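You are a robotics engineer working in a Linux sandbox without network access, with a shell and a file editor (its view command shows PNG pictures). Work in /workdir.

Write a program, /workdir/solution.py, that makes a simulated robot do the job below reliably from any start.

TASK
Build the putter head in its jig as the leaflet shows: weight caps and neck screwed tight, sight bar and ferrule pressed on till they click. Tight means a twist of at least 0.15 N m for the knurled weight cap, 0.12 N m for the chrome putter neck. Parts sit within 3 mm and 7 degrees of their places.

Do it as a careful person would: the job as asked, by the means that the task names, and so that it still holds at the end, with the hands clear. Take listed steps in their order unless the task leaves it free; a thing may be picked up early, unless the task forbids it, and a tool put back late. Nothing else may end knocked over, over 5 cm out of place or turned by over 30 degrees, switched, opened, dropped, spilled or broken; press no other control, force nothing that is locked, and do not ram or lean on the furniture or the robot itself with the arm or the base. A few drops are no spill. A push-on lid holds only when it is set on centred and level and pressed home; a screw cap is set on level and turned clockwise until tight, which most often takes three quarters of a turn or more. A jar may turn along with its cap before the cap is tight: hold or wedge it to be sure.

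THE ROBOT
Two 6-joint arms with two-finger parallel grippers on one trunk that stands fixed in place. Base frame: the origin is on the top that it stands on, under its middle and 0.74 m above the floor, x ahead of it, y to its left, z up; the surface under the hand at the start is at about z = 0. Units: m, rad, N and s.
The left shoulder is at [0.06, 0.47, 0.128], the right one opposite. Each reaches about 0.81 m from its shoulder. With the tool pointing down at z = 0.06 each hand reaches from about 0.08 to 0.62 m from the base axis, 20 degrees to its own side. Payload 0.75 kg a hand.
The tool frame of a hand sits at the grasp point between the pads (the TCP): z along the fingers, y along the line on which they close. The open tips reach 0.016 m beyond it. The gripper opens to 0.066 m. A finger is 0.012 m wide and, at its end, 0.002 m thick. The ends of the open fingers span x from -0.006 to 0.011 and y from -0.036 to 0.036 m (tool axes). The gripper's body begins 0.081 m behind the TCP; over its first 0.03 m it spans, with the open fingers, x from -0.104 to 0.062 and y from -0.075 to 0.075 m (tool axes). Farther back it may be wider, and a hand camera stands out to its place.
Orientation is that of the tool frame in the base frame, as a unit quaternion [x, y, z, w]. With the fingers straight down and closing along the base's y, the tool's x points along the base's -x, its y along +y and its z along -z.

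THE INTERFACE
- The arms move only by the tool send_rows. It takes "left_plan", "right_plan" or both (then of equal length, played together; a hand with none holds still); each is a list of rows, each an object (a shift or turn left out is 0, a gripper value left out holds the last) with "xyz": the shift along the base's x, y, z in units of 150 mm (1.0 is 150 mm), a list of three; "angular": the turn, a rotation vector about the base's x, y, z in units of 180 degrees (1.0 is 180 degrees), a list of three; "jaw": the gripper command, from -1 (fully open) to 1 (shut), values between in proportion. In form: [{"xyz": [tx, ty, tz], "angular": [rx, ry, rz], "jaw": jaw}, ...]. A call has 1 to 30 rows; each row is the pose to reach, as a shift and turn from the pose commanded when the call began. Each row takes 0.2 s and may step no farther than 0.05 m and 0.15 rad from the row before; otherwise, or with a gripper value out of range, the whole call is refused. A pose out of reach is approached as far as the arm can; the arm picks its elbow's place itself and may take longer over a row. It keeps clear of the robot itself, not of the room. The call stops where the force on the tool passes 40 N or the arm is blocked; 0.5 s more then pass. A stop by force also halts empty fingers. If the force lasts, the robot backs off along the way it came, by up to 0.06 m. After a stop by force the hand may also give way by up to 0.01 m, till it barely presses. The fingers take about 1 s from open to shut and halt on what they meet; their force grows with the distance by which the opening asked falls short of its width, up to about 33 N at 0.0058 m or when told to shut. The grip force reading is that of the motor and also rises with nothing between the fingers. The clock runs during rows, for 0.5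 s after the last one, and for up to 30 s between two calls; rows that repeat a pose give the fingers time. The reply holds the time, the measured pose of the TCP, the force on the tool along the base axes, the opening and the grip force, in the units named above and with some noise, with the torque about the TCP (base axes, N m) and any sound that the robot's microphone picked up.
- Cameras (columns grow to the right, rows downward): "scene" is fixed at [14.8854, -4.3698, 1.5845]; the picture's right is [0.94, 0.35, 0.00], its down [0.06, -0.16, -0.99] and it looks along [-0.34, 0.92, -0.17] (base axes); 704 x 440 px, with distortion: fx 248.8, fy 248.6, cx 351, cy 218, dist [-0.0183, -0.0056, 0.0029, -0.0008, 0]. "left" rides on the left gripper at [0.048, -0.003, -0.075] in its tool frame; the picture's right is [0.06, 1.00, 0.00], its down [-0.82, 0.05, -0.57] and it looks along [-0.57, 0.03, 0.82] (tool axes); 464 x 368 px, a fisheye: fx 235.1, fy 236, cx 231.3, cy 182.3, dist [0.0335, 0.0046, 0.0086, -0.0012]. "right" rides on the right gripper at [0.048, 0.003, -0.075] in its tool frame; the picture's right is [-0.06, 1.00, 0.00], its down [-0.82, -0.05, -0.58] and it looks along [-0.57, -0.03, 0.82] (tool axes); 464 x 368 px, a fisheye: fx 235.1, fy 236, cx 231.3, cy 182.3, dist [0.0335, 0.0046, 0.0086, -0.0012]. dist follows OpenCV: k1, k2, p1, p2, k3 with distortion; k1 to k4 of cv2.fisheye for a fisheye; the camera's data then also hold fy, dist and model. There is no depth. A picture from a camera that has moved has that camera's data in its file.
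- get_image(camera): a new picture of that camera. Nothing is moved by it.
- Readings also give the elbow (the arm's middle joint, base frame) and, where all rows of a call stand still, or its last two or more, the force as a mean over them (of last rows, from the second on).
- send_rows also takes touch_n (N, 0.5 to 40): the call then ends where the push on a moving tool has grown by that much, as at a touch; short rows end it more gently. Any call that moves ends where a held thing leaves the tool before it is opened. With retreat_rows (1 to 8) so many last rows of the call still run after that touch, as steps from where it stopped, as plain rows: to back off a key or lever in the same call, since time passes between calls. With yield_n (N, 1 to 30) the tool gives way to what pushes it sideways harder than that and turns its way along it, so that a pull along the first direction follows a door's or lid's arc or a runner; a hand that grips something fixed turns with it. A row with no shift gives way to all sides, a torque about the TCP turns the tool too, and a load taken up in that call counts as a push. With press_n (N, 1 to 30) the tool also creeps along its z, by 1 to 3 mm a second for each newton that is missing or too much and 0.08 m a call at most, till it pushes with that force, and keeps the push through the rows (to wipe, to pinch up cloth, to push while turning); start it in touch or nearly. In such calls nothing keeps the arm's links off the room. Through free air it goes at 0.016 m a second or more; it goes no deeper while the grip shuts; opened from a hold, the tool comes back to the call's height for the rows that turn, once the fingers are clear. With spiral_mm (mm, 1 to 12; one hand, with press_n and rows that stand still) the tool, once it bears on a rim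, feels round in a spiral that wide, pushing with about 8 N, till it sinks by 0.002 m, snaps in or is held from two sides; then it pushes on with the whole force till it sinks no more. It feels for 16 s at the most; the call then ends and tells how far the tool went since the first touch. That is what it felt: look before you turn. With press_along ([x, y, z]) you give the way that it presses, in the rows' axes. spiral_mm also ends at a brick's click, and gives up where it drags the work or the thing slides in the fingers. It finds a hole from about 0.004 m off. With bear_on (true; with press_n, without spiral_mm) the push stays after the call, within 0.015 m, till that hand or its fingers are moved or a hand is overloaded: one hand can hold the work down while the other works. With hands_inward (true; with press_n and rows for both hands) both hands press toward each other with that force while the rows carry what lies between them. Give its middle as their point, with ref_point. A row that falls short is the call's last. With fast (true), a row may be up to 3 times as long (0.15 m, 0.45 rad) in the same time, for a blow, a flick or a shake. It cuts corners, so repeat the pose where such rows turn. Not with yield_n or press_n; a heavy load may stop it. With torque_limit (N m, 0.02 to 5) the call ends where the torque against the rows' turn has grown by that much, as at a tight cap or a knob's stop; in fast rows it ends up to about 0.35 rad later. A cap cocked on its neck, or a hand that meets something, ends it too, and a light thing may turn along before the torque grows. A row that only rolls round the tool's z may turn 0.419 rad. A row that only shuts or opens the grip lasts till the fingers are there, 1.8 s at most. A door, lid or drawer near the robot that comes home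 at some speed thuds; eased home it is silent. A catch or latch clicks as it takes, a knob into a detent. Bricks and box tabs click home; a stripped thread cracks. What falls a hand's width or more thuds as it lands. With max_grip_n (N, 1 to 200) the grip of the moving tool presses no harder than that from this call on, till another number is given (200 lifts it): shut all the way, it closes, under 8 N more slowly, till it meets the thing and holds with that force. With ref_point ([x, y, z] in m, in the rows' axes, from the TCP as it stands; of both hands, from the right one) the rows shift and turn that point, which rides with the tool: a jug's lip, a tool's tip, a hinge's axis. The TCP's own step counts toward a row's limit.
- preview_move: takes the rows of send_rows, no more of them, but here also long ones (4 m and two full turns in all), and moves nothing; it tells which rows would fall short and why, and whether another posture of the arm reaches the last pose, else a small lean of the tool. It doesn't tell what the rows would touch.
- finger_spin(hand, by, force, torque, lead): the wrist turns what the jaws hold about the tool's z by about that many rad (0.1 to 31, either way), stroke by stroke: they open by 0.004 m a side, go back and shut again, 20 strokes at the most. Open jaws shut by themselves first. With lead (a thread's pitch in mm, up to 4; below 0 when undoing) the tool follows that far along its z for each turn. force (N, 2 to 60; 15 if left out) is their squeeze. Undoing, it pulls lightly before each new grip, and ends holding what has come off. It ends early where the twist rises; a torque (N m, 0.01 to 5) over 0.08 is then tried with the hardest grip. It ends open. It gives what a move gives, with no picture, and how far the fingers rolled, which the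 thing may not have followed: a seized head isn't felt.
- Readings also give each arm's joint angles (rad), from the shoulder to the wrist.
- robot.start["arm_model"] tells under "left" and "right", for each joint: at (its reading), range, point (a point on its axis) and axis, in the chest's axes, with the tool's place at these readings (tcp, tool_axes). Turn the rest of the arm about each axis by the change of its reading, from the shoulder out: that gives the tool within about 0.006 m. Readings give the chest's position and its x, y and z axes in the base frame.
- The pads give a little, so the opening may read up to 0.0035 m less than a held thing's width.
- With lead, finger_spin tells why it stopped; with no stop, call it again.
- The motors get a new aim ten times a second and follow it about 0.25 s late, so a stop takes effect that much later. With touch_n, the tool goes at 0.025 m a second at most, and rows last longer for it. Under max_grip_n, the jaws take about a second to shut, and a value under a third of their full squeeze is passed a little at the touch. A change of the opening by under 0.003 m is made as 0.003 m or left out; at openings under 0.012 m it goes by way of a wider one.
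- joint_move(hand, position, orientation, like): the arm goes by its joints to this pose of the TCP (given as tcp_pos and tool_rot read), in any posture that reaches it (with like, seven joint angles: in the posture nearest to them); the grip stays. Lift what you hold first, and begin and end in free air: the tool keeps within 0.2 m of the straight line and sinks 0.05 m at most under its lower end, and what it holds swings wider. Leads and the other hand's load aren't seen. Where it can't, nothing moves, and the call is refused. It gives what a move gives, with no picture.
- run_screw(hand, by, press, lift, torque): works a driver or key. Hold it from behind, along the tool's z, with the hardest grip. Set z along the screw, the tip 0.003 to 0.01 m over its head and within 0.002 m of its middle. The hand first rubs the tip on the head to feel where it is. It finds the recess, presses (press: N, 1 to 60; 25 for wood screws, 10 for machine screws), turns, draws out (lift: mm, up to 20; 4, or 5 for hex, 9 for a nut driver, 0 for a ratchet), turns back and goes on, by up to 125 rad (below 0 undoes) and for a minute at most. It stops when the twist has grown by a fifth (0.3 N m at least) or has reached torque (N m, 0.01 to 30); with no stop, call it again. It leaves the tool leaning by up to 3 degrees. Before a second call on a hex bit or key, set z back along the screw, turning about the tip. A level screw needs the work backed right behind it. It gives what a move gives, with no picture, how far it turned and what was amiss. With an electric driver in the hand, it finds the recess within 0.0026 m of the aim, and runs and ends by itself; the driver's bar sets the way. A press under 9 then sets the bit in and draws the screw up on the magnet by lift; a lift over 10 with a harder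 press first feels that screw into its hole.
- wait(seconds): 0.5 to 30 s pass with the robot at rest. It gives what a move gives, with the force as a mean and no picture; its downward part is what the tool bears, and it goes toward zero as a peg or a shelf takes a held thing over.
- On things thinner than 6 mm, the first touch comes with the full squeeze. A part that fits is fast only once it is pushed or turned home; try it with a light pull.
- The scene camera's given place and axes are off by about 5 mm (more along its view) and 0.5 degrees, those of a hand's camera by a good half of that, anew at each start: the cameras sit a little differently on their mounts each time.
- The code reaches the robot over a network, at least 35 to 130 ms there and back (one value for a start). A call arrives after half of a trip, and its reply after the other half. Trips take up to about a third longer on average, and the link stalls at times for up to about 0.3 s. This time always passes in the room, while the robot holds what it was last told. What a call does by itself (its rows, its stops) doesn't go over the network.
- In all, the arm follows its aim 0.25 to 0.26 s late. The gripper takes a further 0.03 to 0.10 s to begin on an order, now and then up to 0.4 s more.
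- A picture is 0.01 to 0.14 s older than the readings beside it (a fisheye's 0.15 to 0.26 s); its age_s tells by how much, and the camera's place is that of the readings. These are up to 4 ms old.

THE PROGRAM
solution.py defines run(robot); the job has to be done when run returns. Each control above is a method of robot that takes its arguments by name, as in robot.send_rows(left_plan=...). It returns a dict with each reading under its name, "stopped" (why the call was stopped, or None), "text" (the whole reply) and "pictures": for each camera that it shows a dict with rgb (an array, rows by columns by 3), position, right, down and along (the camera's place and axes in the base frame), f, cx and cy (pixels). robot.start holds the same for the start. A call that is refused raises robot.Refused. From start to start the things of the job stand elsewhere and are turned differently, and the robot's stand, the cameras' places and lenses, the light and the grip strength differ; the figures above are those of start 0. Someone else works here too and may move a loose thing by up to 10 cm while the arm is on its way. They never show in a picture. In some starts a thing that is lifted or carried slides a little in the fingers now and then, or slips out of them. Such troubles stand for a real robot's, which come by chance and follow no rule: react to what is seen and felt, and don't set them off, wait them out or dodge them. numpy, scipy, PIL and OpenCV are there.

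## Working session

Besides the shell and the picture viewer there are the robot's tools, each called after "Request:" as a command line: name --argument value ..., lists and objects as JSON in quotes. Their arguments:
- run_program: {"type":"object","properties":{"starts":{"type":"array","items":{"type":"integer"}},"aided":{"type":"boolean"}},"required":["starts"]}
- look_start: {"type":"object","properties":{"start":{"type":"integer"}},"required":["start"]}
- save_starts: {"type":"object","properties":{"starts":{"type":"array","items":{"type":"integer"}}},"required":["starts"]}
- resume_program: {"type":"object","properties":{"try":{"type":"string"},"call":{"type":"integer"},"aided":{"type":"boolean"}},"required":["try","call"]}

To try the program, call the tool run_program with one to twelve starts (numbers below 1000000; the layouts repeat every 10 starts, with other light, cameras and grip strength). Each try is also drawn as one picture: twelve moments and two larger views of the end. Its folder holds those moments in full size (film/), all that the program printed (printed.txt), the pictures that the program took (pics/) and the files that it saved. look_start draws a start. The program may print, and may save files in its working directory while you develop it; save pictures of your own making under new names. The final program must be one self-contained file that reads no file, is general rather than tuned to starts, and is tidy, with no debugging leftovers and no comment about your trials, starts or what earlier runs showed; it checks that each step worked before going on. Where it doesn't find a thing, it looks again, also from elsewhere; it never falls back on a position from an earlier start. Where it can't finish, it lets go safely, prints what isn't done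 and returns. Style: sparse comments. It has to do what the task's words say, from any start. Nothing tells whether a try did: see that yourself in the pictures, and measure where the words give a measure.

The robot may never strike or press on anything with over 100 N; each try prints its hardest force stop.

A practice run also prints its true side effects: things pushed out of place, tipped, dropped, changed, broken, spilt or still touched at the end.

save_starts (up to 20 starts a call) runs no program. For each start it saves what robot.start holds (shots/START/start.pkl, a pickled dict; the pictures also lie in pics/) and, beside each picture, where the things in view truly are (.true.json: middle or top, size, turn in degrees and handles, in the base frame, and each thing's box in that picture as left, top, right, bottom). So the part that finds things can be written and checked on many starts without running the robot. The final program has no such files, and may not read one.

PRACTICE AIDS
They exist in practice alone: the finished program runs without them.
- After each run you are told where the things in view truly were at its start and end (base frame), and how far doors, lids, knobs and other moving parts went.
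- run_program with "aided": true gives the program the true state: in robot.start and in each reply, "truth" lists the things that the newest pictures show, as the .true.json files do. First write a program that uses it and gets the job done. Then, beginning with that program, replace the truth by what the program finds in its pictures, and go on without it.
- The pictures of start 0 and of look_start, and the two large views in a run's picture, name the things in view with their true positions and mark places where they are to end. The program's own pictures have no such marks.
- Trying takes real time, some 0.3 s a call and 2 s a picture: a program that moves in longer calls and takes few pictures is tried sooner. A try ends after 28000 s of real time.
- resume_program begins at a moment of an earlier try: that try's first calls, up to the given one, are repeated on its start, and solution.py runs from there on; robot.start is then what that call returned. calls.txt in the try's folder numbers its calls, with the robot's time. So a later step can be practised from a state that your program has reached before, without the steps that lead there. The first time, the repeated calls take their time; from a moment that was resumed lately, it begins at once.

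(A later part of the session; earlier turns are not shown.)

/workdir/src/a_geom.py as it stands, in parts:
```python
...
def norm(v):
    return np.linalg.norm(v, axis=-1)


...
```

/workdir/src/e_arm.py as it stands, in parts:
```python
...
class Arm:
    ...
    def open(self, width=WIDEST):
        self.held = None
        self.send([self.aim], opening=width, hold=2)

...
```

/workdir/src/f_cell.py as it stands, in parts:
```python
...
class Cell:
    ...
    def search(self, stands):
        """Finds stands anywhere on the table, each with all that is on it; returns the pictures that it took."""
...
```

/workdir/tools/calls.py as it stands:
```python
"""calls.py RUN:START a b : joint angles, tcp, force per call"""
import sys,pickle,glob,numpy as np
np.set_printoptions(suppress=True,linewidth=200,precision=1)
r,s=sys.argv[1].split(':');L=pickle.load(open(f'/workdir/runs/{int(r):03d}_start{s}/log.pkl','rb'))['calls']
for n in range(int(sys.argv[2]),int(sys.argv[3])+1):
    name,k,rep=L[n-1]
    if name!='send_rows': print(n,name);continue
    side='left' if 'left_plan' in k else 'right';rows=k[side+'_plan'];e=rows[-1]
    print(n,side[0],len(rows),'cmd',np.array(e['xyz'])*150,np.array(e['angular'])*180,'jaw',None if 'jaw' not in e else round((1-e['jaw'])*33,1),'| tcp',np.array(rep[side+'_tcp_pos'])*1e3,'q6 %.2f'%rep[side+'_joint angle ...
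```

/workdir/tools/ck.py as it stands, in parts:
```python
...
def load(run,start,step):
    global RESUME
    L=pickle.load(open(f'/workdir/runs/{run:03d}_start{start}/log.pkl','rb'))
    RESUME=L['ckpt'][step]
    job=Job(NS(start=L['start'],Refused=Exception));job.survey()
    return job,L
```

```bash
cd /workdir && sed -n '/STEP 12/,$p' runs/024_start239/notes.txt | cut -c1-220 | head -90; python3 tools/calls.py 24:239 760 835 | cut -c1-190
```

```text
#744 === STEP 12 ferrule
#744 plan ferrule (0, 0) right lean 0 w 14.00 True (260.3 -483.2 29.1 y-5.7 t0.0) (253.8 -173.1 103.4 y59.4 t0.0)
#744 route right 0 6.98 26.98 5 1
#747 orient right peg board 0.83 [-0.90 0.08 -0.22 | 0.04 0.09 -0.14] global [-0.90 0.08 -0.22 | 0.04 0.09 -0.14]
#747 locate ferrule 0.80 [-0.32 0.14 -0.00 | 0.00 -0.00 -0.03]
#749 orient right peg board 0.86 [-0.20 0.13 0.44 | -0.00 0.13 0.05] global [-1.08 0.21 0.23 | 0.04 0.22 -0.08]
#749 locate ferrule 0.72 [-0.03 -0.04 -0.00 | 0.00 -0.00 0.08]
#751  steer 0 0 [0.33 0.2  0.  ] 0.34 [ 0.07 -0.31  0.43]
#752 shut 12.30 [1.2 0.4 6.1]
#753 orient right peg board 0.81 [-0.27 0.16 -0.25 | 0.02 0.09 -0.04] global [-1.35 0.36 -0.01 | 0.06 0.31 -0.12]
#753 locate ferrule 0.68 [-0.05 -0.03 -0.00 | 0.00 0.00 -0.08]
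#753  in hand vs plan [-0.44 -0.08 -0.15 | 0.02 -0.23 0.04]
#755 route right 0 1.04 17.80 1 1
#757 orient right jig 0.66 [0.66 -0.39 -0.68 | 0.18 -0.18 -0.06] global [0.66 -0.39 -0.68 | 0.18 -0.18 -0.06]
#757  frame 0.63 (-0.0 5.1 14.0 y-0.3 t0.0)
#757 hold ferrule 0.55 [0.00 -0.08 0.15 | -0.00 -0.01 -0.00] 12.30
#759 orient right jig 0.67 [-0.29 0.26 0.44 | -0.16 -0.05 0.12] global [0.38 -0.08 -0.24 | 0.02 -0.22 0.07]
#759  frame 0.60 (0.0 5.2 14.0 y-0.3 t0.0)
#759 hold ferrule 0.61 [-0.00 -0.07 -0.09 | -0.00 -0.01 0.00] 12.30
#761 orient right jig 0.67 [0.33 0.40 0.83 | 0.05 0.01 -0.05] global [0.72 0.32 0.60 | 0.07 -0.21 0.02]
#761  frame 0.61 (0.0 5.2 14.0 y-0.4 t0.0)
#761 hold ferrule 0.54 [-0.00 -0.01 -0.06 | 0.00 -0.00 0.00] 12.30
#767  steer 6 0 [ 0.12  0.31 -0.  ] 0.62 [ 0.54  0.02 -0.19]
#768 PROBE ferrule [0.00 0.00 0.00 | 0.00 0.00 0.00] -> [0.07 0.83 -3.42 | -0.84 0.31 0.15] [-0.5 -1.9  0.7]
#769 descended ferrule 1.02 [0.5 1.  8.7]
#770  push 14 1.13 [ 0.4 -1.6 10.3] 12.30
#771  push 20 0.88 [ 1.2  0.4 18. ] 12.30
#772  push 26 0.75 [ 0.2  0.4 21.8] 12.30
#773 REPLY send_rows None | heard: snap
#775 route right 0 4.00 12.55 1 1
#777 orient right jig 0.65 [-0.19 -0.49 -0.93 | 0.10 0.13 -0.07] global [0.50 -0.17 -0.33 | 0.17 -0.08 -0.05]
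#777  frame 0.59 (-0.0 5.3 14.0 y-0.4 t0.0)
#782  steer 4 0 [-0.11 -0.66 -0.  ] 0.60 [-0.03 -0.06 -0.06]
#783 tamp [0.08 0.42 0.38 | 0.24 -0.09 0.05] [0.  2.6 9.8]
#784  push 12 0.38 [-0.2 -2.1 10.2] 8.80
#785  push 19 0.38 [ 0.5  1.1 18.8] 8.80
#786  push 26 0.27 [ 0.2  1.  25.4] 8.80
#787  push 33 0.29 [-0.1  1.5 34.2] 8.80
#791 orient right jig 0.66 [-0.19 -0.01 0.05 | -0.01 -0.08 0.09] global [0.27 -0.23 -0.27 | 0.16 -0.16 0.03]
#791  frame 0.61 (-0.0 5.3 14.0 y-0.4 t0.0)
#791 PROUD ferrule 0.53 [-0.11 -0.11 0.65 | 0.01 -0.02 -0.00]
#791 TROUBLE ferrule Failed("the ferrule isn't home")
#793 plan ferrule (0, 0) right lean 0 w 14.00 False (253.7 -172.7 104.1 y59.2 t0.0) (220.0 22.7 21.1 y90.0 t0.0)
#793 route right 0 11.44 31.44 1 1
#795 locate ferrule 0.60 [-0.14 -0.26 -0.00 | 0.00 -0.00 -0.02]
#797 locate ferrule 0.57 [0.44 -0.05 0.00 | 0.00 -0.00 0.02]
#799  steer 0 0 [-0.04 -0.13  0.  ] -0.36 [-0.15 -0.03  0.03]
#800 shut 12.30 [1.1 1.2 5.2]
#801 locate ferrule 0.62 [0.02 0.13 -0.00 | -0.00 -0.00 -0.07]
#801  in hand vs plan [0.02 -0.12 -0.50 | 0.00 0.04 0.07]
#803 route right 0 1.22 8.33 2 1
#804 REPLY send_rows stopped in row 6 (right hand): the held thing left the tool; the commanded pose is now the measured one | stopped in row 6 (right hand): the held thing left the tool; the commanded pose is now the me
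#804 TROUBLE ferrule Lost('the ferrule slipped out of the fingers')
#807 route right 0 33.65 53.65 1 1
#809 orient right jig 0.69 [-0.33 0.99 -0.92 | -0.33 -0.27 -0.26] global [-0.33 0.99 -0.92 | -0.33 -0.27 -0.26]
#809   rank ferrule (0, 0) (307.2 -108.8 18.0 y0.1 t0.0) [ 307.21 -108.84   25.5 ] [0.05] 0
#809   rank ferrule (0, 0) (300.2 -109.3 37.1 y179.7 t43.0) [ 300.22 -104.21   42.61] [0.01] 0
#809   rank ferrule (0, 0) (301.6 -156.4 18.0 y-0.2 t0.0) [ 301.6  -156.38   25.5 ] [0.07] 0
#809   rank ferrule (0, 0) (301.6 -156.4 18.0 y-0.2 t0.0) [ 301.6  -156.38   25.5 ] [0.07] 0
#809   rank ferrule (0, 0) (269.7 -107.8 18.0 y-0.2 t0.0) [ 269.67 -107.79   25.5 ] [0.02] 0
#809   rank ferrule (0, 0) (266.7 -107.3 41.4 y138.6 t33.1) [ 269.44 -104.27   47.65] [0.04] 0
#809   rank ferrule (90, 0) (310.9 -108.9 24.6 y-91.3 t90.0) [ 303.36 -108.68   24.6 ] [0.07] 0
#809   rank ferrule (90, 0) (309.5 -107.4 39.9 y88.0 t88.2) [ 302.04 -107.17   39.69] [0.02] 0
#809   rank ferrule (90, 0) (299.7 -107.8 24.6 y83.9 t90.0) [ 307.2  -108.57   24.6 ] [0.08] 0
#809   rank ferrule (90, 0) (292.6 -107.0 38.9 y89.4 t80.0) [ 299.99 -107.05   40.21] [0.08] 0
#809   rank ferrule (90, 0) (272.1 -100.4 24.6 y-179.9 t90.0) [ 272.08 -107.9    24.59] [0.06] 0
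#809   rank ferrule (90, 0) (268.3 -99.6 42.5 y0.1 t74.1) [ 268.34 -106.82   44.59] [0.01] 0
#809   rank ferrule (180, 0) (309.5 -109.4 33.0 y-179.8 t0.0) [ 309.45 -109.37   25.5 ] [0.02] 0
#809   rank ferrule (180, 0) (300.0 -99.0 48.3 y-180.0 t40.9) [ 300.01 -103.9    42.61] [0.03] 0
#809   rank ferrule (180, 0) (303.3 -159.8 33.0 y179.7 t0.0) [ 303.27 -159.75   25.5 ] [0.04] 0
#809   rank ferrule (180, 0) (303.3 -159.8 33.0 y179.7 t0.0) [ 303.27 -159.75   25.5 ] [0.04] 0
#809   rank ferrule (180, 0) (270.0 -107.8 33.0 y179.0 t0.0) [ 269.97 -107.79   25.5 ] [0.01] 0
#809   rank ferrule (180, 0) (272.1 -101.5 53.8 y142.3 t30.3) [ 269.76 -104.54   47.35] [0.03] 0
#809   rank ferrule (0, 0) (252.4 -175.2 82.3 y149.2 t0.0) [ 252.4  -175.18   89.8 ] [0.0] 0
#809   rank ferrule (0, 0) (252.4 -175.2 92.1 y149.2 t0.0) [ 252.4  -175.18   99.65] [0.0] 0
#809 route right 0 16.92 36.92 1 1
#812 orient right jig 0.68 [1.48 1.23 -0.50 | -0.83 0.16 0.14] global [1.03 2.30 -1.35 | -1.16 -0.11 -0.11]
#812   rank ferrule (0, 0) (267.7 -110.1 18.0 y0.1 t0.0) [ 267.69 -110.08   25.5 ] [0.03] 0
#812   rank ferrule (0, 0) (264.8 -103.1 37.9 y88.2 t21.2) [ 267.53 -103.16   44.87] [0.05] 0
#812   rank ferrule (0, 0) (270.2 -153.2 40.0 y-0.4 t0.0) [ 270.2  -153.22   47.5 ] [0.01] 0
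#812   rank ferrule (0, 0) (270.2 -153.2 40.0 y-0.4 t0.0) [ 270.2  -153.22   47.5 ] [0.01] 0
#812   rank ferrule (0, 0) (300.6 -146.0 40.0 y0.3 t0.0) [ 300.58 -145.98   47.5 ] [0.02] 0
#812   rank ferrule (0, 0) (300.6 -146.0 40.0 y0.3 t0.0) [ 300.58 -145.98   47.5 ] [0.02] 0
#812   rank ferrule (90, 0) (267.5 -115.9 24.6 y178.9 t90.0) [ 267.62 -108.37   24.59] [0.05] 0
#812   rank ferrule (90, 0) (267.2 -116.0 25.1 y-177.8 t90.0) [ 266.92 -108.46   25.09] [0.02] 0
#812   rank ferrule (90, 0) (266.8 -101.4 24.6 y-0.9 t90.0) [ 266.7  -108.86   24.59] [0.05] 0
#812   rank ferrule (90, 0) (266.3 -100.7 25.1 y-177.4 t90.0) [ 266.61 -108.18   25.09] [0.04] 0
#812   rank ferrule (90, 0) (259.2 -110.8 24.6 y82.1 t90.0) [ 266.66 -111.84   24.6 ] [0.05] 0
#812   rank ferrule (90, 0) (265.7 -105.0 43.9 y-103.2 t59.5) [ 272.01 -106.42   40.06] [0.02] 0
#812   rank ferrule (180, 0) (266.3 -108.7 33.0 y-180.0 t0.0) [ 266.29 -108.66   25.5 ] [0.03] 0
760 r 3 cmd [ 2.4 -1.6 -6.5] [ 0.1  0.2 -0. ] jaw None | tcp [ 253.3 -171.5  123.7] q6 0.01 w 12.3 F [0.6 1.2 2.1] Tz 0.02  
761 get_image
762 r 3 cmd [0.6 2.  5.6] [ 0.6 -0.9  0.1] jaw None | tcp [ 253.6 -172.1  123.2] q6 0.01 w 12.3 F [ 0.7 -0.5 -0.5] Tz 0.09  
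763 r 3 cmd [0.1 1.8 0.6] [ 0.5 -0.  -0.1] jaw None | tcp [ 253.5 -171.2  123.2] q6 0.01 w 12.3 F [ 0.4 -0.1 -0.4] Tz 0.02  
764 r 3 cmd [ 0.2 -1.3  0. ] [-0.4 -0.1  0.1] jaw None | tcp [ 253.2 -172.6  123.5] q6 0.01 w 12.3 F [-1.4 -3.4 -1.9] Tz 0.01  
765 r 3 cmd [0.5 1.3 0.2] [ 0.4 -0.1 -0. ] jaw None | tcp [ 253.2 -171.6  123.9] q6 0.01 w 12.3 F [-0.2 -0.8 -1.2] Tz -0.01  
766 r 2 cmd [ 0.6 -0.1  0.5] [-0.1 -0.2  0.1] jaw None | tcp [ 254.1 -171.2  123.9] q6 0.01 w 12.3 F [-1.1 -1.  -1.7] Tz 0.02  
767 r 3 cmd [-0.7 -0.7 -0. ] [-0.2  0.2 -0.1] jaw None | tcp [ 253.6 -171.8  124.2] q6 0.01 w 12.3 F [-1.2 -1.8 -2.5] Tz -0.05  
768 r 5 cmd [ -0.    0.1 -11.9] [-1.6  1.   0. ] jaw None | tcp [ 253.7 -170.8  117.1] q6 0.01 w 12.3 F [-0.5 -1.9  0.7] Tz 0.03  
769 r 7 cmd [ -0.4  -1.5 -19.1] [ 1.  -0.   0.1] jaw None | tcp [ 254.1 -170.1  101.9] q6 0.01 w 12.3 F [0.5 1.  8.7] Tz -0.02  
770 r 3 cmd [-1.6 -1.1 -3.3] [-1.   0.3 -0.1] jaw None | tcp [ 254.  -170.1  101.8] q6 0.01 w 12.3 F [ 0.4 -1.6 10.3] Tz 0.03  
771 r 3 cmd [-1.5 -2.2 -5. ] [-0.7  0.5 -0. ] jaw None | tcp [ 254.1 -170.1  101.7] q6 0.01 w 12.3 F [ 1.2  0.4 18. ] Tz -0.01  
772 r 3 cmd [-1.4 -2.1 -5.3] [-0.8  0.4  0.1] jaw None | tcp [ 254.  -170.1  101.6] q6 0.01 w 12.3 F [ 0.2  0.4 21.8] Tz -0.02  
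773 r 3 cmd [ 5.7  9.  22.4] [ 3.4 -2.  -0.1] jaw None | tcp [ 253.7 -170.3  100.7] q6 0.01 w 12.3 F [ 0.7  2.  -1.5] Tz -0.04  snap
774 r 3 cmd [0. 0. 0.] [0. 0. 0.] jaw 20.3 | tcp [ 253.5 -169.4  100.7] q6 0.01 w 20.5 F [ 0.7  1.2 -1.6] Tz -0.05  
775 r 7 cmd [ 0.6  1.9 33.5] [ 0.8 -0.5 -0.1] jaw None | tcp [ 254.6 -168.9  131.2] q6 0.01 w 20.5 F [ 0.  -0.8 -2.8] Tz 0.01  
776 r 7 cmd [-1.5 -6.8 -8.1] [-0.8  0.6 -0.1] jaw 9.0 | tcp [ 253.6 -170.1  127.9] q6 0.01 w 8.8 F [2.9 6.2 1. ] Tz -0.07  
777 get_image
778 r 4 cmd [  1.   -0.3 -18.9] [-1.2  0.4 -0.5] jaw None | tcp [ 253.6 -170.2  116.1] q6 0.01 w 8.8 F [-0.5  1.1  2.8] Tz 0.04  
779 r 3 cmd [0.  2.1 6.2] [ 0.5 -0.5  0.7] jaw None | tcp [ 254.  -171.7  116.2] q6 0.01 w 8.8 F [-1.3 -1.7 -1.2] Tz 0.00  
780 r 3 cmd [0.4 0.9 0. ] [ 0.3 -0.1 -0. ] jaw None | tcp [ 254.  -171.9  116.3] q6 0.01 w 8.8 F [-2.1 -4.1 -1.1] Tz 0.00  
781 r 2 cmd [-0.5  0.7  0.1] [ 0.2  0.1 -0.1] jaw None | tcp [ 254.6 -169.9  116.1] q6 0.01 w 8.8 F [ 0.3  1.6 -1.6] Tz -0.04  
782 r 3 cmd [-0.4 -1.2 -0.1] [-0.4  0.1  0. ] jaw None | tcp [ 254.3 -170.4  116.2] q6 0.01 w 8.8 F [ 0.   1.  -0.9] Tz 0.00  
783 r 5 cmd [ -0.7  -2.2 -12.2] [-0.7  0.3 -0.3] jaw None | tcp [ 254.3 -170.5  112.2] q6 0.01 w 8.8 F [0.  2.6 9.8] Tz 0.08  
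784 r 3 cmd [-1.4 -1.2 -2.4] [-0.5  0.5  0.3] jaw None | tcp [ 254.3 -170.5  112.2] q6 0.01 w 8.8 F [-0.2 -2.1 10.2] Tz -0.04  
785 r 3 cmd [-1.5 -2.4 -6.1] [-0.9  0.6  0. ] jaw None | tcp [ 254.3 -170.5  112.2] q6 0.01 w 8.8 F [ 0.5  1.1 18.8] Tz 0.01  
786 r 3 cmd [-1.5 -2.5 -6. ] [-0.9  0.6  0. ] jaw None | tcp [ 254.3 -170.5  112.1] q6 0.01 w 8.8 F [ 0.2  1.  25.4] Tz -0.04  
787 r 3 cmd [-1.6 -2.5 -6. ] [-0.9  0.6  0. ] jaw None | tcp [ 254.3 -170.5  112.1] q6 0.01 w 8.8 F [-0.1  1.5 34.2] Tz -0.09  
788 r 4 cmd [ 7.  11.4 28.7] [ 4.3 -2.7 -0. ] jaw None | tcp [ 254.  -170.4  112.3] q6 0.01 w 8.8 F [ 0.3  1.9 -1.3] Tz -0.06  
789 r 6 cmd [ 0.8  1.2 36.3] [ 0.8 -0.5 -0.2] jaw None | tcp [ 254.7 -170.2  142.6] q6 0.01 w 8.8 F [-0.3  0.8 -3.9] Tz -0.05  
790 r 3 cmd [0. 0. 0.] [0. 0. 0.] jaw 66.0 | tcp [ 255.3 -169.1  145.3] q6 0.01 w 66.0 F [ 1.7  4.1 -1.5] Tz 0.04  
791 get_image
792 r 2 cmd [-0.5 -0.  -3.2] [-0.1  0.2 -0. ] jaw None | tcp [ 255.2 -168.9  145.4] q6 0.01 w 66.0 F [ 0.6  1.9 -0.4] Tz -0.04  
793 r 3 cmd [ 0.8  1.5 11.2] [ 0.8 -0.5 -0. ] jaw None | tcp [ 254.8 -169.1  150.9] q6 0.01 w 66.0 F [ 0.7  0.2 -4.2] Tz -0.05  
794 r 7 cmd [ -1.7  -6.2 -15.2] [-2.6  1.6 -0.7] jaw 66.0 | tcp [ 253.7 -170.5  146.6] q6 0.02 w 66.0 F [-0.3  1.4  1.7] Tz 0.03  
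795 get_image
796 r 5 cmd [ -0.8   1.3 -24.7] [ 0.1 -0.1  1.1] jaw None | tcp [ 253.8 -170.6  122.2] q6 0.01 w 66.0 F [-0.3  1.3  2.2] Tz -0.07  
797 get_image
798 r 3 cmd [0. 0. 0.] [0. 0. 0.] jaw 26.0 | tcp [ 253.8 -170.7  121.8] q6 0.01 w 26.0 F [-0.1  0.4  2.2] Tz -0.05  
799 r 5 cmd [ -0.1  -0.5 -19.9] [ 0.  -0.  -0.5] jaw None | tcp [ 253.6 -171.1  102.1] q6 0.01 w 26.0 F [1.  1.6 2.5] Tz 0.08  
800 r 3 cmd [0. 0. 0.] [0. 0. 0.] jaw 0.0 | tcp [ 253.6 -171.1  101.9] q6 0.01 w 12.3 F [1.1 1.2 5.2] Tz 0.08  
801 get_image
802 r 5 cmd [ 2.5  4.1 23.6] [ 1.6 -0.9  0.1] jaw None | tcp [ 253.4 -172.4  110.2] q6 0.01 w 12.3 F [ 0.7  1.1 -8.9] Tz -0.02  
803 r 3 cmd [-0.2 -1.1 13.1] [-0.3  0.  -0.1] jaw None | tcp [ 252.9 -173.3  123. ] q6 0.01 w 12.3 F [ 0.  -0.1 -8.1] Tz 0.01  
804 r 13 cmd [-39.4 200.6 -90.4] [-0.3 -0.3 31.3] jaw None | tcp [251.1 -74.  103.5] q6 -0.12 w 0.0 F [1.5 2.8 0.3] Tz -0.02 STOP 
805 r 2 cmd [2.1 3.9 1.6] [ 1.1 -0.5 -0.1] jaw None | tcp [252.5 -71.  103.5] q6 -0.12 w 0.0 F [ 0.1  2.  -0.4] Tz -0.05  
806 r 3 cmd [0. 0. 0.] [0. 0. 0.] jaw 8.0 | tcp [252.5 -71.  103.6] q6 -0.12 w 7.9 F [ 0.7  2.3 -0.4] Tz -0.04  
807 r 4 cmd [ 2.4  4.4 27. ] [ 1.9 -0.9 -0.1] jaw None | tcp [254.  -67.9 121.7] q6 -0.12 w 7.9 F [-0.7  0.6 -4.8] Tz -0.08  
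808 r 9 cmd [  6.    5.2 -14.8] [ -1.8   1.4 -14. ] jaw 66.0 | tcp [258.  -61.8 117.2] q6 0.12 w 65.6 F [-2.  -4.2 -1.6] Tz 0.12  
809 get_image
810 r 24 cmd [-20.5 -19.4   5.2] [ -4.8  -1.2 116.2] jaw 66.0 | tcp [243.9 -80.4 118.6] q6 -1.88 w 65.6 F [ 3.6  5.7 -0.2] Tz -0.09  
811 r 9 cmd [-4.6 -5.8 -0.3] [-1.5 -0.5 35. ] jaw 66.0 | tcp [239.7 -86.1 119.1] q6 -2.48 w 65.6 F [3.5 6.9 0.7] Tz -0.07  
812 get_image
813 r 24 cmd [13.5 -0.9 19.1] [   5.9    2.7 -125. ] jaw 66.0 | tcp [247.5 -87.6 134.5] q6 -0.35 w 65.6 F [ 0.5 -1.  -2.9] Tz 0.12  
814 r 24 cmd [ 8.2 -4.1 14.3] [   6.5    4.7 -129.2] jaw 66.0 | tcp [255.7 -91.2 148.8] q6 1.89 w 65.6 F [ 0.1  0.1 -2.3] Tz 0.06  
815 r 5 cmd [ 1.  -0.5  1.8] [  0.9   0.6 -16.1] jaw 66.0 | tcp [256.3 -91.4 151.2] q6 2.17 w 65.6 F [-1.  -1.5 -2.8] Tz 0.08  
816 get_image
817 r 24 cmd [ -5.1 -81.2 -24.6] [ -7.   -2.4 110.5] jaw 66.0 | tcp [ 253.  -169.6  133. ] q6 0.18 w 65.6 F [ 3.3  6.6 -0.1] Tz -0.12  
818 r 8 cmd [ -3.1  -5.8 -54. ] [-1.3  0.9  9.8] jaw 66.0 | tcp [ 251.5 -176.8   85.5] q6 0.00 w 65.6 F [0.8 1.5 2. ] Tz 0.00  
819 get_image
820 r 13 cmd [ 18.5 138.9  81. ] [ 18.9 -10.    0.4] jaw 66.0 | tcp [270.4 -42.9 158. ] q6 0.13 w 65.6 F [-3.  -7.1 -0.7] Tz 0.10  
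821 get_image
822 r 10 cmd [  37.6 -149.4   -0.8] [-18.4   9.8  -1. ] jaw 66.0 | tcp [ 306.7 -184.9  159.9] q6 -0.14 w 65.6 F [4.4 6.1 0.9] Tz -0.12  
823 get_image
824 r 24 cmd [-50.   14.8 -32.5] [ -4.9  -0.1 120.9] jaw 66.0 | tcp [ 259.4 -173.9  126.9] q6 -2.11 w 65.6 F [4.3 5.  0.3] Tz -0.12  
825 r 6 cmd [  0.8  -0.7 -46.9] [-0.9  0.7 -0.3] jaw 66.0 | tcp [ 259.3 -173.9   86.7] q6 -2.11 w 65.6 F [0.6 1.  2.5] Tz -0.02  
826 get_image
827 r 24 cmd [-5.3  1.7 46.8] [  5.1  -0.6 -95.3] jaw 9.0 | tcp [ 256.3 -174.8  124.9] q6 -1.52 w 8.6 F [-0.9 -1.  -0.8] Tz -0.07 STOP 
828 r 2 cmd [-1.1 -1.3 -1. ] [-0.4  0.3 -0.3] jaw None | tcp [ 255.6 -175.8  124.8] q6 -1.52 w 8.6 F [-1.2 -0.4  0.4] Tz -0.01  
829 r 3 cmd [ 0.4  0.5 10.8] [ 0.5 -0.3 -0.1] jaw None | tcp [ 254.  -178.   127.6] q6 -1.52 w 8.6 F [-0.1  0.1 -3.8] Tz -0.02  
830 r 22 cmd [-5.2  1.7 -6.9] [  4.3   0.5 -86.9] jaw 9.0 | tcp [ 252.8 -173.9  125.7] q6 0.00 w 8.6 F [2.6 4.1 0.2] Tz 0.13  
831 get_image
832 r 4 cmd [  1.3   1.1 -18.5] [-1.3  0.3 -0.1] jaw None | tcp [ 253.7 -172.5  113.1] q6 0.01 w 8.6 F [0.9 0.8 3.1] Tz 0.06  
833 r 4 cmd [ 1.6 -0.9 -4.6] [0.2 0.3 0. ] jaw None | tcp [ 252.5 -171.5  108.6] q6 0.01 w 8.6 F [-0.1  0.9  2.7] Tz -0.07  
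834 r 2 cmd [-0.6  3.2  5.5] [ 0.9 -0.4  0.1] jaw None | tcp [ 252.  -171.8  108.6] q6 0.01 w 8.6 F [-0.4  0.5 -0.8] Tz -0.04  
835 r 5 cmd [ 0.4  0.5 36.1] [ 0.7 -0.4 -0.2] jaw None | tcp [ 251.7 -171.6  139.2] q6 0.01 w 8.6 F [-0.5 -0.6 -4. ] Tz 0.01  
```

```bash
cd /workdir && sed -n '/STEP 11/,/STEP 12/p' runs/024_start260/notes.txt | cut -c1-200 | tail -60
```

```text
#718  twist 1.34 -0.01 [ 0.09 -0.15  0.1 ] h 4.17 1.66 [-4.1 -5.5  0.2] 14.80
#719  twist 1.64 0.01 [0.17 0.   0.12] h 4.09 1.59 [-0.6 -2.   1.4] 14.80
#720  twist 1.95 -0.01 [ 0.22 -0.12  0.1 ] h 4.09 1.54 [-4.  -5.5  0.1] 14.80
#721  twist 2.24 -0.03 [ 0.22 -0.07  0.08] h 4.01 1.54 [-4.  -5.6  1. ] 14.80
#722  twist 2.54 0.02 [-0.11  0.11  0.13] h 4.07 1.21 [4.5 5.5 6.8] 14.80
#723  twist 2.69 -0.02 [0.03 0.08 0.09] h 4.25 1.16 [0.1 0.  4.5] 14.80
#726  steer 1 1 [ 0.19  0.13 -0.  ] -0.97 [ 0.05 -0.06 -0.  ]
#728  rolled back [1.33 1.83 7.58] [ 3.2  3.8 -0.3] [-0.08  0.   -0.11]
#730  steer 2 1 [ 0.7   0.07 -0.  ] 0.02 [ 0.48 -0.74 -0.07]
#731 shut 14.80 [-0.3  0.4 -0.5]
#733  twist -2.25 0.05 [-0.08 -0.01  0.16] h 4.24 0.80 [5.8 6.3 7.3] 14.80
#734  twist -1.95 0.01 [ 0.1  -0.09  0.12] h 4.34 1.15 [ 0.6 -0.5  3.4] 14.80
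#735  twist -1.65 -0.02 [0.07 0.09 0.09] h 4.12 1.34 [3.9 5.  6.6] 14.80
#736  twist -1.35 0.02 [0.07 0.13 0.13] h 4.01 1.51 [4.1 5.  6.2] 14.80
#737  twist -1.05 -0.02 [0.09 0.05 0.09] h 3.99 1.56 [2.4 1.  6. ] 14.80
#738  twist -0.75 0.01 [-0.01  0.12  0.12] h 4.01 1.85 [6.1 6.6 7.7] 14.80
#739  twist -0.45 -0.04 [0.07 0.07 0.07] h 3.96 1.98 [2.  0.4 5.1] 14.80
#740  twist -0.15 0.01 [0.07 0.12 0.12] h 3.89 1.97 [1.3 0.7 5. ] 14.80
#741  twist 0.15 0.01 [0.07 0.06 0.12] h 3.71 2.00 [ 0.2 -1.3  3.5] 14.80
#742  twist 0.45 0.00 [0.08 0.12 0.11] h 3.61 2.09 [0.  0.3 3.6] 14.80
#743  twist 0.75 0.01 [0.04 0.15 0.12] h 3.56 2.04 [4.3 4.2 5. ] 14.80
#744  twist 1.05 -0.01 [ 0.25 -0.01  0.1 ] h 3.50 1.98 [-3.8 -3.6  2.6] 14.80
#745  twist 1.35 0.03 [0.24 0.02 0.14] h 3.46 1.71 [-2.2 -3.   3.4] 14.80
#746  twist 1.65 0.01 [0.08 0.13 0.12] h 3.39 1.75 [3.1 3.2 6.9] 14.80
#747  twist 1.95 -0.01 [0.12 0.13 0.1 ] h 3.29 1.49 [1.7 1.2 5.6] 14.80
#748  twist 2.25 0.00 [ 0.27 -0.03  0.11] h 3.31 1.43 [-2.2 -3.7  2.2] 14.80
#749  twist 2.55 -0.01 [0.21 0.03 0.1 ] h 3.41 1.28 [-0.7 -0.9  1.1] 14.80
#750  twist 2.69 -0.01 [0.17 0.04 0.1 ] h 3.29 1.26 [-0.4 -0.6  1.8] 14.80
#754  steer 2 2 [-0.7  -0.51 -0.  ] 0.67 [-0.58  0.64 -0.06]
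#756  rolled back [ 0.9  -0.38  7.53] [-1.2 -0.2 -1.4] [ 0.02 -0.08 -0.03]
#760  steer 4 2 [-0.39  0.57 -0.  ] 1.19 [ 0.22  0.22 -0.18]
#761 shut 14.80 [-1.3 -1.1  0.3]
#763  twist -2.26 0.05 [-0.01 -0.17  0.16] h 4.94 1.08 [-0.6 -2.   1.7] 14.80
#764  twist -1.95 -0.01 [0.13 0.09 0.1 ] h 5.08 1.29 [2.2 2.  4.6] 14.80
#765  twist -1.65 -0.01 [ 0.25 -0.01  0.1 ] h 4.81 1.61 [-3.5 -3.5  1.7] 14.80
#766  twist -1.35 -0.02 [-0.11  0.16  0.09] h 4.75 1.96 [4.8 5.4 7.5] 14.80
#767  twist -1.05 0.00 [-0.08  0.22  0.11] h 4.72 2.07 [4.4 3.8 5.8] 14.80
#768  twist -0.75 -0.02 [-0.1   0.21  0.09] h 4.69 2.21 [3.  2.7 6.5] 14.80
#769  twist -0.45 0.01 [-0.07  0.16  0.12] h 4.69 2.19 [2.  2.6 5.8] 14.80
#770  twist -0.15 0.01 [-0.04  0.21  0.12] h 4.67 2.23 [2.  1.3 5.6] 14.80
#771  twist 0.15 0.04 [0.17 0.07 0.15] h 4.59 2.28 [-3.6 -4.6  2.9] 14.80
#772  twist 0.45 0.02 [0.01 0.17 0.13] h 4.59 2.32 [0.6 0.6 2.1] 14.80
#773  twist 0.74 -0.02 [-0.03  0.17  0.09] h 4.52 2.39 [-0.1 -0.3  3.7] 14.80
#774  twist 1.05 -0.03 [0.08 0.11 0.08] h 4.49 2.27 [-0.1 -1.4  2.3] 14.80
#775  twist 1.35 0.01 [-0.01  0.13  0.12] h 4.44 2.23 [-0.8 -0.7  3.2] 14.80
#776  twist 1.65 0.02 [0.09 0.1  0.13] h 4.42 1.97 [-1.  -2.3  1.9] 14.80
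#777  twist 1.95 -0.01 [0.17 0.05 0.1 ] h 4.46 1.87 [-2.9 -3.1  0.3] 14.80
#778  twist 2.25 -0.03 [0.13 0.1  0.08] h 4.34 1.56 [-0.9 -1.2  2.2] 14.80
#779  twist 2.55 -0.02 [0.06 0.11 0.09] h 4.43 1.42 [-0.2 -1.8  0.4] 14.80
#780  twist 2.69 0.01 [0.1  0.2  0.12] h 4.37 1.32 [ 0.  -1.5  0.8] 14.80
#784  steer 2 2 [0.45 0.49 0.  ] 0.11 [ 0.03 -0.03  0.  ]
#786  rolled back [-0.72 -1.75  9.11] [-4.2 -5.7 -2. ] [ 0.02 -0.07 -0.1 ]
#790  steer 4 4 [ 0.5   0.48 -0.  ] -2.96 [ 0.03  0.05 -0.19]
#791 shut 14.80 [7.4 8.8 0. ]
#793  twist -2.26 0.24 [ 0.04 -0.01  0.35] h 1.29 2.69 [3.4 2.1 7.6] 15.20
#795 TIGHT 0.24 0.11 67 [ 0.02 -0.09  0.23] 0
#800 orient right jig 0.57 [1.12 0.66 -0.71 | -0.31 0.76 0.06] global [1.36 0.47 -1.31 | -0.41 0.91 0.01]
#800  frame 0.55 (0.4 5.1 14.0 y-0.4 t0.0)
#800 PROUD neck 0.63 [-0.21 0.38 -0.31 | 0.03 -0.05 -0.01]
#800 === STEP 12 ferrule
```

```bash
cd /workdir && python3 tools/calls.py 24:260 779 800 | cut -c1-190; grep -B3 TIGHT runs/0{17,18,19,20,21,22,23,24}_start*/notes.txt | grep -v '^--' | awk -F'notes.txt' '{print $1 $2}' | python3 -c "
import sys,re
L=[l.rstrip() for l in sys.stdin]
for i,l in enumerate(L):
    if 'TIGHT' in l:
        prev=L[i-3:i]
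        tw=[('%5s'%p.split()[3] if ' twist ' in p else ' --- ') for p in prev]
        m=re.search(r'\] h ([\d.-]+) ([\d.-]+)',prev[-1])
        if '---' in ''.join(tw): print(l.split('/')[1],l.split()[0].split('#')[-1],tw,m and m.groups(),l.split('TIGHT')[1])
"
```

```text
779 r 4 cmd [-0. -0.  0.] [ -0.5   0.2 -17.2] jaw None | tcp [400.8 -79.7  61.2] q6 2.55 w 14.8 F [-0.2 -1.8  0.4] Tz 0.09  
780 r 3 cmd [-0. -0.  0.] [-0.3  0.1 -8.1] jaw None | tcp [400.9 -79.7  61.1] q6 2.69 w 14.8 F [ 0.  -1.5  0.8] Tz 0.12  
781 r 2 cmd [1.3 2.1 7. ] [ 0.7 -0.6  0.3] jaw None | tcp [400.9 -79.7  61.1] q6 2.69 w 14.8 F [-1.5 -1.5 -0.2] Tz 0.04  
782 r 3 cmd [0. 0. 0.] [ 0.  0. -0.] jaw 24.5 | tcp [400.2 -80.5  61.2] q6 2.69 w 25.0 F [-1.7 -1.6 -1.6] Tz 0.03  
783 r 3 cmd [ 0.1  0.1 10.5] [ 0.7 -0.6  0. ] jaw None | tcp [399.7 -81.2  62.1] q6 2.69 w 25.0 F [ 0.7  0.3 -3.5] Tz 0.00  
784 r 2 cmd [-0.8 -1.   0. ] [-0.2  0.2 -0. ] jaw None | tcp [399.7 -81.   65. ] q6 2.69 w 25.0 F [ 5.3  6.2 -2.2] Tz -0.02  
785 r 24 cmd [-0.6 -0.2 -6.8] [  3.   -4.  164.5] jaw None | tcp [399.4 -81.4  65.7] q6 -0.17 w 25.0 F [ 0.3  0.  -1.4] Tz -0.07  
786 r 20 cmd [-0.1 -0.2 -0. ] [  3.2  -2.7 135.7] jaw None | tcp [398.9 -81.8  65.9] q6 -2.54 w 25.0 F [-4.2 -5.7 -2. ] Tz -0.10  
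787 r 3 cmd [  1.8  -1.3 -20.7] [-0.6  1.  -0.3] jaw None | tcp [401.  -79.9  57.9] q6 -2.54 w 25.0 F [-0.7 -0.3  9.8] Tz -0.08  
788 r 3 cmd [ 1.   3.9 17.6] [ 1.4 -1.4  0.1] jaw None | tcp [402.5 -78.5  58.1] q6 -2.55 w 25.0 F [ 4.8  5.7 -2. ] Tz -0.04  
789 r 2 cmd [0.9 0.8 1.1] [ 0.3 -0.3  0. ] jaw None | tcp [402.8 -78.   58.3] q6 -2.55 w 25.0 F [ 4.9  7.3 -1.6] Tz -0.03  
790 r 3 cmd [-2.1 -5.  -1.8] [-0.7  0.9 -0.7] jaw None | tcp [400.8 -80.5  57.8] q6 -2.54 w 25.0 F [ 7.3  8.9 -0.7] Tz 0.08  
791 r 3 cmd [0. 0. 0.] [ 0.  0. -0.] jaw 0.0 | tcp [399.9 -80.3  58.1] q6 -2.54 w 14.8 F [7.4 8.8 0. ] Tz 0.06  
792 r 4 cmd [ -2.8   0.4 -13.7] [-0.9  0.9  0.6] jaw None | tcp [399.7 -80.5  58.2] q6 -2.54 w 14.8 F [-2.9 -3.9  4.3] Tz 0.01  
793 r 4 cmd [-0.  0.  0.] [ -0.7   0.2 -17.2] jaw None | tcp [399.7 -80.1  58.1] q6 -2.26 w 15.2 F [3.4 2.1 7.6] Tz 0.35  
794 r 2 cmd [0. 0. 0.] [ 0.  0. -0.] jaw None | tcp [399.7 -80.1  58.1] q6 -2.26 w 15.2 F [2.8 2.2 6.2] Tz 0.30  
795 r 2 cmd [0. 0. 0.] [ 0.  0. -0.] jaw None | tcp [399.7 -80.1  58.1] q6 -2.26 w 15.2 F [2.5 2.8 6.8] Tz 0.23  
796 r 2 cmd [1.3 2.1 7.8] [ 0.9 -0.7  0.9] jaw None | tcp [399.7 -80.1  58.1] q6 -2.26 w 15.2 F [-0.8 -0.7  0.7] Tz -0.01  
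797 r 3 cmd [0. 0. 0.] [-0. -0. -0.] jaw 23.2 | tcp [399.8 -80.1  58.1] q6 -2.26 w 23.0 F [-0.8 -1.4  0.5] Tz 0.01  
798 r 7 cmd [ 0.9  0.8 37.5] [ 0.9 -0.7  0. ] jaw None | tcp [399.  -81.1  83.4] q6 -2.26 w 23.0 F [ 1.   0.7 -3.9] Tz 0.06  
799 r 3 cmd [0. 0. 0.] [-0. -0.  0.] jaw 66.0 | tcp [399.1 -80.5  84.4] q6 -2.26 w 65.9 F [ 1.3  2.5 -3.2] Tz 0.00  
800 get_image
017_start0 400 [' --- ', ' 0.22', ' 0.33'] ('2.70', '0.04')  0.33 0.12 67 [ 0.21 -0.17  0.31] 0
017_start100 560 [' --- ', ' 0.15', ' 0.26'] ('2.77', '1.13')  0.26 0.12 67 [-0.08 -0.04  0.31] 0
017_start101 392 [' --- ', ' 0.25', ' 0.29'] ('4.70', '1.18')  0.29 0.13 67 [-0.24  0.03  0.31] 0
017_start101 817 [' --- ', ' 0.09', ' 0.33'] ('4.89', '1.23')  0.33 0.11 86 [ 0.09 -0.12  0.32] 0
017_start103 345 [' --- ', ' --- ', ' 0.27'] ('5.12', '0.87')  0.27 0.12 67 [0.1  0.09 0.3 ] 0
017_start104 349 [' --- ', ' 0.21', ' 0.28'] ('3.69', '0.42')  0.28 0.12 67 [-0.15  0.09  0.28] 0
017_start104 477 [' --- ', ' 0.13', ' 0.33'] ('4.65', '0.50')  0.33 0.10 67 [ 0.12 -0.11  0.3 ] 0
017_start105 353 [' --- ', ' 0.23', ' 0.30'] ('4.84', '0.80')  0.30 0.11 67 [-0.06  0.01  0.33] 0
017_start105 485 [' --- ', ' 0.21', ' 0.28'] ('2.85', '0.80')  0.28 0.12 67 [-0.02 -0.05  0.33] 0
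017_start106 354 [' --- ', ' --- ', ' 0.26'] ('3.49', '0.51')  0.26 0.11 67 [ 0.17 -0.12  0.31] 0
017_start106 518 [' --- ', ' 0.05', ' 0.29'] ('2.47', '2.29')  0.29 0.12 70 [ 0.16 -0.2   0.23] 2
017_start108 347 [' --- ', ' 0.22', ' 0.27'] ('3.80', '1.55')  0.27 0.10 67 [-0.03 -0.07  0.31] 0
017_start109 486 [' --- ', ' 0.09', ' 0.29'] ('3.67', '1.74')  0.29 0.12 67 [ 0.25 -0.17  0.37] 0
017_start110 362 [' --- ', ' 0.18', ' 0.30'] ('3.39', '0.23')  0.30 0.11 67 [0.01 0.02 0.31] 0
017_start110 535 [' --- ', ' 0.11', ' 0.30'] ('2.71', '1.33')  0.30 0.13 67 [-0.08  0.07  0.34] 1
019_start200 416 [' --- ', ' 0.04', ' 0.35'] ('3.20', '0.95')  0.35 0.11 68 [-0.11  0.06  0.38] 1
019_start201 390 [' --- ', ' 0.08', ' 0.29'] ('3.33', '2.46')  0.29 0.12 69 [ 0.08 -0.12  0.32] 1
019_start201 541 [' --- ', ' --- ', ' 0.28'] ('3.73', '1.49')  0.28 0.14 67 [ 0.17 -0.16  0.28] 1
019_start202 406 [' --- ', ' --- ', ' 0.24'] ('4.79', '0.86')  0.24 0.11 68 [ 0.2  -0.08  0.34] 1
019_start203 355 [' --- ', ' --- ', ' 0.23'] ('2.68', '1.23')  0.23 0.11 67 [ 0.11 -0.13  0.27] 0
019_start205 512 [' --- ', ' 0.00', ' 0.32'] ('4.05', '3.06')  0.32 0.12 68 [ 0.06 -0.16  0.36] 1
019_start208 356 [' --- ', ' --- ', ' 0.31'] ('3.50', '0.53')  0.31 0.11 67 [-0.19  0.13  0.28] 0
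019_start208 501 [' --- ', ' 0.05', ' 0.26'] ('3.20', '2.10')  0.26 0.11 68 [-0.19  0.07  0.34] 0
022_start200 362 [' --- ', ' 0.17', ' 0.29'] ('3.70', '0.65')  0.29 0.12 67 [-0.16  0.04  0.31] 0
022_start220 396 [' --- ', ' 0.27', ' 0.26'] ('3.73', '0.61')  0.26 0.12 67 [-0.12  0.    0.33] 0
022_start221 401 [' --- ', ' 0.02', ' 0.33'] ('4.39', '1.88')  0.33 0.13 67 [-0.14  0.02  0.31] 1
022_start222 348 [' --- ', ' --- ', ' 0.37'] ('4.41', '1.62')  0.37 0.09 67 [ 0.13 -0.17  0.36] 1
022_start223 518 [' --- ', ' 0.10', ' 0.26'] ('4.30', '1.26')  0.26 0.13 67 [-0.11 -0.03  0.31] 0
022_start224 369 [' --- ', ' 0.22', ' 0.27'] ('4.72', '0.72')  0.27 0.11 67 [-0.18  0.06  0.29] 0
022_start224 793 [' --- ', ' --- ', ' 0.27'] ('4.44', '0.86')  0.27 0.10 90 [-0.09  0.01  0.27] 1
022_start230 418 [' --- ', ' 0.17', ' 0.29'] ('4.10', '0.38')  0.29 0.12 67 [-0.04  0.09  0.3 ] 0
022_start230 586 [' --- ', ' 0.17', ' 0.28'] ('3.67', '1.08')  0.28 0.14 67 [-0.1   0.06  0.31] 0
024_start231 360 [' --- ', ' --- ', ' 0.24'] ('3.76', '1.53')  0.24 0.13 67 [-0.19  0.05  0.31] 0
024_start233 503 [' --- ', ' 0.09', ' 0.29'] ('3.20', '0.63')  0.29 0.11 67 [ 0.14 -0.12  0.31] 0
024_start234 343 [' --- ', ' 0.12', ' 0.29'] ('4.88', '1.05')  0.29 0.11 67 [-0.02 -0.09  0.29] 0
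024_start235 530 [' --- ', ' 0.19', ' 0.27'] ('3.72', '0.74')  0.27 0.11 67 [ 0.   -0.02  0.28] 0
024_start236 509 [' --- ', ' --- ', ' 0.29'] ('4.26', '0.89')  0.29 0.10 67 [ 0.06 -0.13  0.32] 1
024_start237 401 [' --- ', ' 0.09', ' 0.25'] ('3.44', '1.28')  0.25 0.11 68 [ 0.05 -0.01  0.29] 0
024_start239 499 [' --- ', ' 0.05', ' 0.35'] ('4.49', '0.97')  0.35 0.14 68 [0.04 0.01 0.34] 1
024_start250 394 [' --- ', ' 0.22', ' 0.31'] ('4.08', '0.70')  0.31 0.11 67 [-0.14  0.04  0.34] 0
024_start260 369 [' --- ', ' 0.20', ' 0.33'] ('3.20', '0.16')  0.33 0.11 67 [ 0.16 -0.15  0.29] 0
024_start260 527 [' --- ', ' 0.21', ' 0.32'] ('3.44', '2.93')  0.32 0.15 67 [-0.23  0.04  0.31] 0
024_start260 795 [' --- ', ' --- ', ' 0.24'] ('1.29', '2.69')  0.24 0.11 67 [ 0.02 -0.09  0.23] 0grep: runs/018_start*/notes.txt: No such file or directory
```

```bash
cd /workdir && ls runs/024_start260 runs/024_start260/film | head -40; cat runs/024_start260/printed.txt | tail; for r in 024_start260 024_start250 024_start240 022_start200 022_start220 022_start230 019_start200 019_start210 017_start100 017_start110 017_start0; do [ -f runs/$r/notes.txt ] && { echo -n "$r: "; sed -n '/STEP 11/,/STEP 12/p' runs/$r/notes.txt | python3 -c "
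import sys
tot=0;last=None;out=[];n=0
for l in sys.stdin:
    p=l.split()
    if len(p)>2 and p[1]=='twist':
        q=float(p[2])
        tot+= 0.3 if last is None else q-last
        last=q
    elif 'shut' in l: last=None; out.append('%.1f'%tot)
    if 'TIGHT' in l: out.append('T%.1f'%tot)
    if 'descended' in l: out.append('d'+p[3])
    if 'PROUD' in l: out.append('P'+p[6])
print(out)"; }; done
```

```text
runs/024_start260:
calls.txt
film
film.png
log.pkl
notes.txt
pics
printed.txt
solution.py

runs/024_start260/film:
00_0s.png
01_48s.png
02_93s.png
03_147s.png
04_212s.png
05_329s.png
06_458s.png
07_671s.png
08_790s.png
09_973s.png
10_1141s.png
11_1353s.png
frame:29 dampe:33 face :30 brass:30 brass:24 red r:31 red r:42 weigh:151 weigh:158 crown:53 sight:42 neck:173 ferru:33 calls 835 pics 97 cpu 50
024_start260: ['0.0', 'd4.04', '0.0', '2.9', '8.1', '13.3', '18.6', 'T18.9', 'P-0.31']
024_start250: ['0.0', 'd3.64', '0.0', '2.9', '8.1', '13.3', '18.6', '23.8', 'T25.3', 'P-0.12']
024_start240: ['0.0', 'd4.24', '0.0', '0.8', '6.0', '11.3', '16.5', '21.7', 'T25.3', 'P-1.04']
022_start200: ['0.0', 'd4.71', '0.0', '2.9', '8.1', '13.3', '18.6', '23.8', 'T25.3', 'P-1.10']
022_start220: ['0.0', 'd4.45', '0.0', '2.9', '8.1', '13.3', '18.6', '23.8', 'T25.3', 'P-0.36']
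022_start230: ['0.0', 'd4.30', '0.0', '2.9', '8.1', '13.4', '18.6', '23.8', 'T25.3', 'P-0.32']
019_start200: []
019_start210: ['0.0', 'd4.11', '0.0', '2.9', '8.1', '13.3', '18.6', '23.8', 'T25.3', 'P-1.29']
017_start100: ['0.0', 'd4.52', '0.0', '2.9', '8.1', '13.3', '16.2', '21.4', 'T26.5', 'P-0.17']
017_start110: ['0.0', 'd5.45', '0.0', '2.8', '8.1', '10.5', '15.1', '20.4', '25.6', 'T27.2', 'P-0.54']
017_start0: ['0.0', 'd3.93', '0.0', '2.9', '8.1', '13.4', '18.6', '23.8', 'T25.3', 'P-0.63']
```

```bash
cd /workdir && python3 - <<'E'
import pickle,glob,collections
C=collections.Counter()
for f in glob.glob('runs/02[24]_start*/log.pkl'):
    for n,k,r in pickle.load(open(f,'rb'))['calls']:
        if r.get('heard'): C[n,str(r['heard'])]+=1
        if n=='get_image': C['keys',tuple(sorted(r))]+=1
for k,v in C.items(): print(v,k)
E
cat runs/02[24]_start*/notes.txt runs/019_start*/notes.txt | grep -A2 'rolled back' | grep ' steer' | python3 -c "
import sys,re,numpy as np
H=[];M=[]
for l in sys.stdin:
    m=re.search(r'\[(.*?)\] ([-\d.]+) \[',l); M.append(np.linalg.norm([float(x) for x in m[1].split()])); H.append(float(m[2]))
H=np.array(H);M=np.array(M);print(len(H),np.percentile(H,[0,1,5,50,95,99,100]),np.percentile(M,[50,95,99,100]),(H<-1.5).sum())"
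cat runs/02[24]_start*/notes.txt runs/019_start*/notes.txt | grep ' twist' | python3 -c "
import sys,re,numpy as np
H=np.array([float(re.search(r' h ([-\d.]+)',l)[1]) for l in sys.stdin]);print(len(H),np.percentile(H,[0,.1,1,5,50,95,99,100]))"
```

```text
2465 ('keys', ('stopped', 'taken', 'text'))
48 ('send_rows', 'snap')
463 [-2.96   -2.1866 -1.259  -0.23    0.94    1.2128  3.08  ] [0.6463745  1.83451966 2.62393199 3.74989333] 13
7746 [1.08    1.20745 1.6245  2.04    3.41    5.82    7.0255  8.58   ]
```

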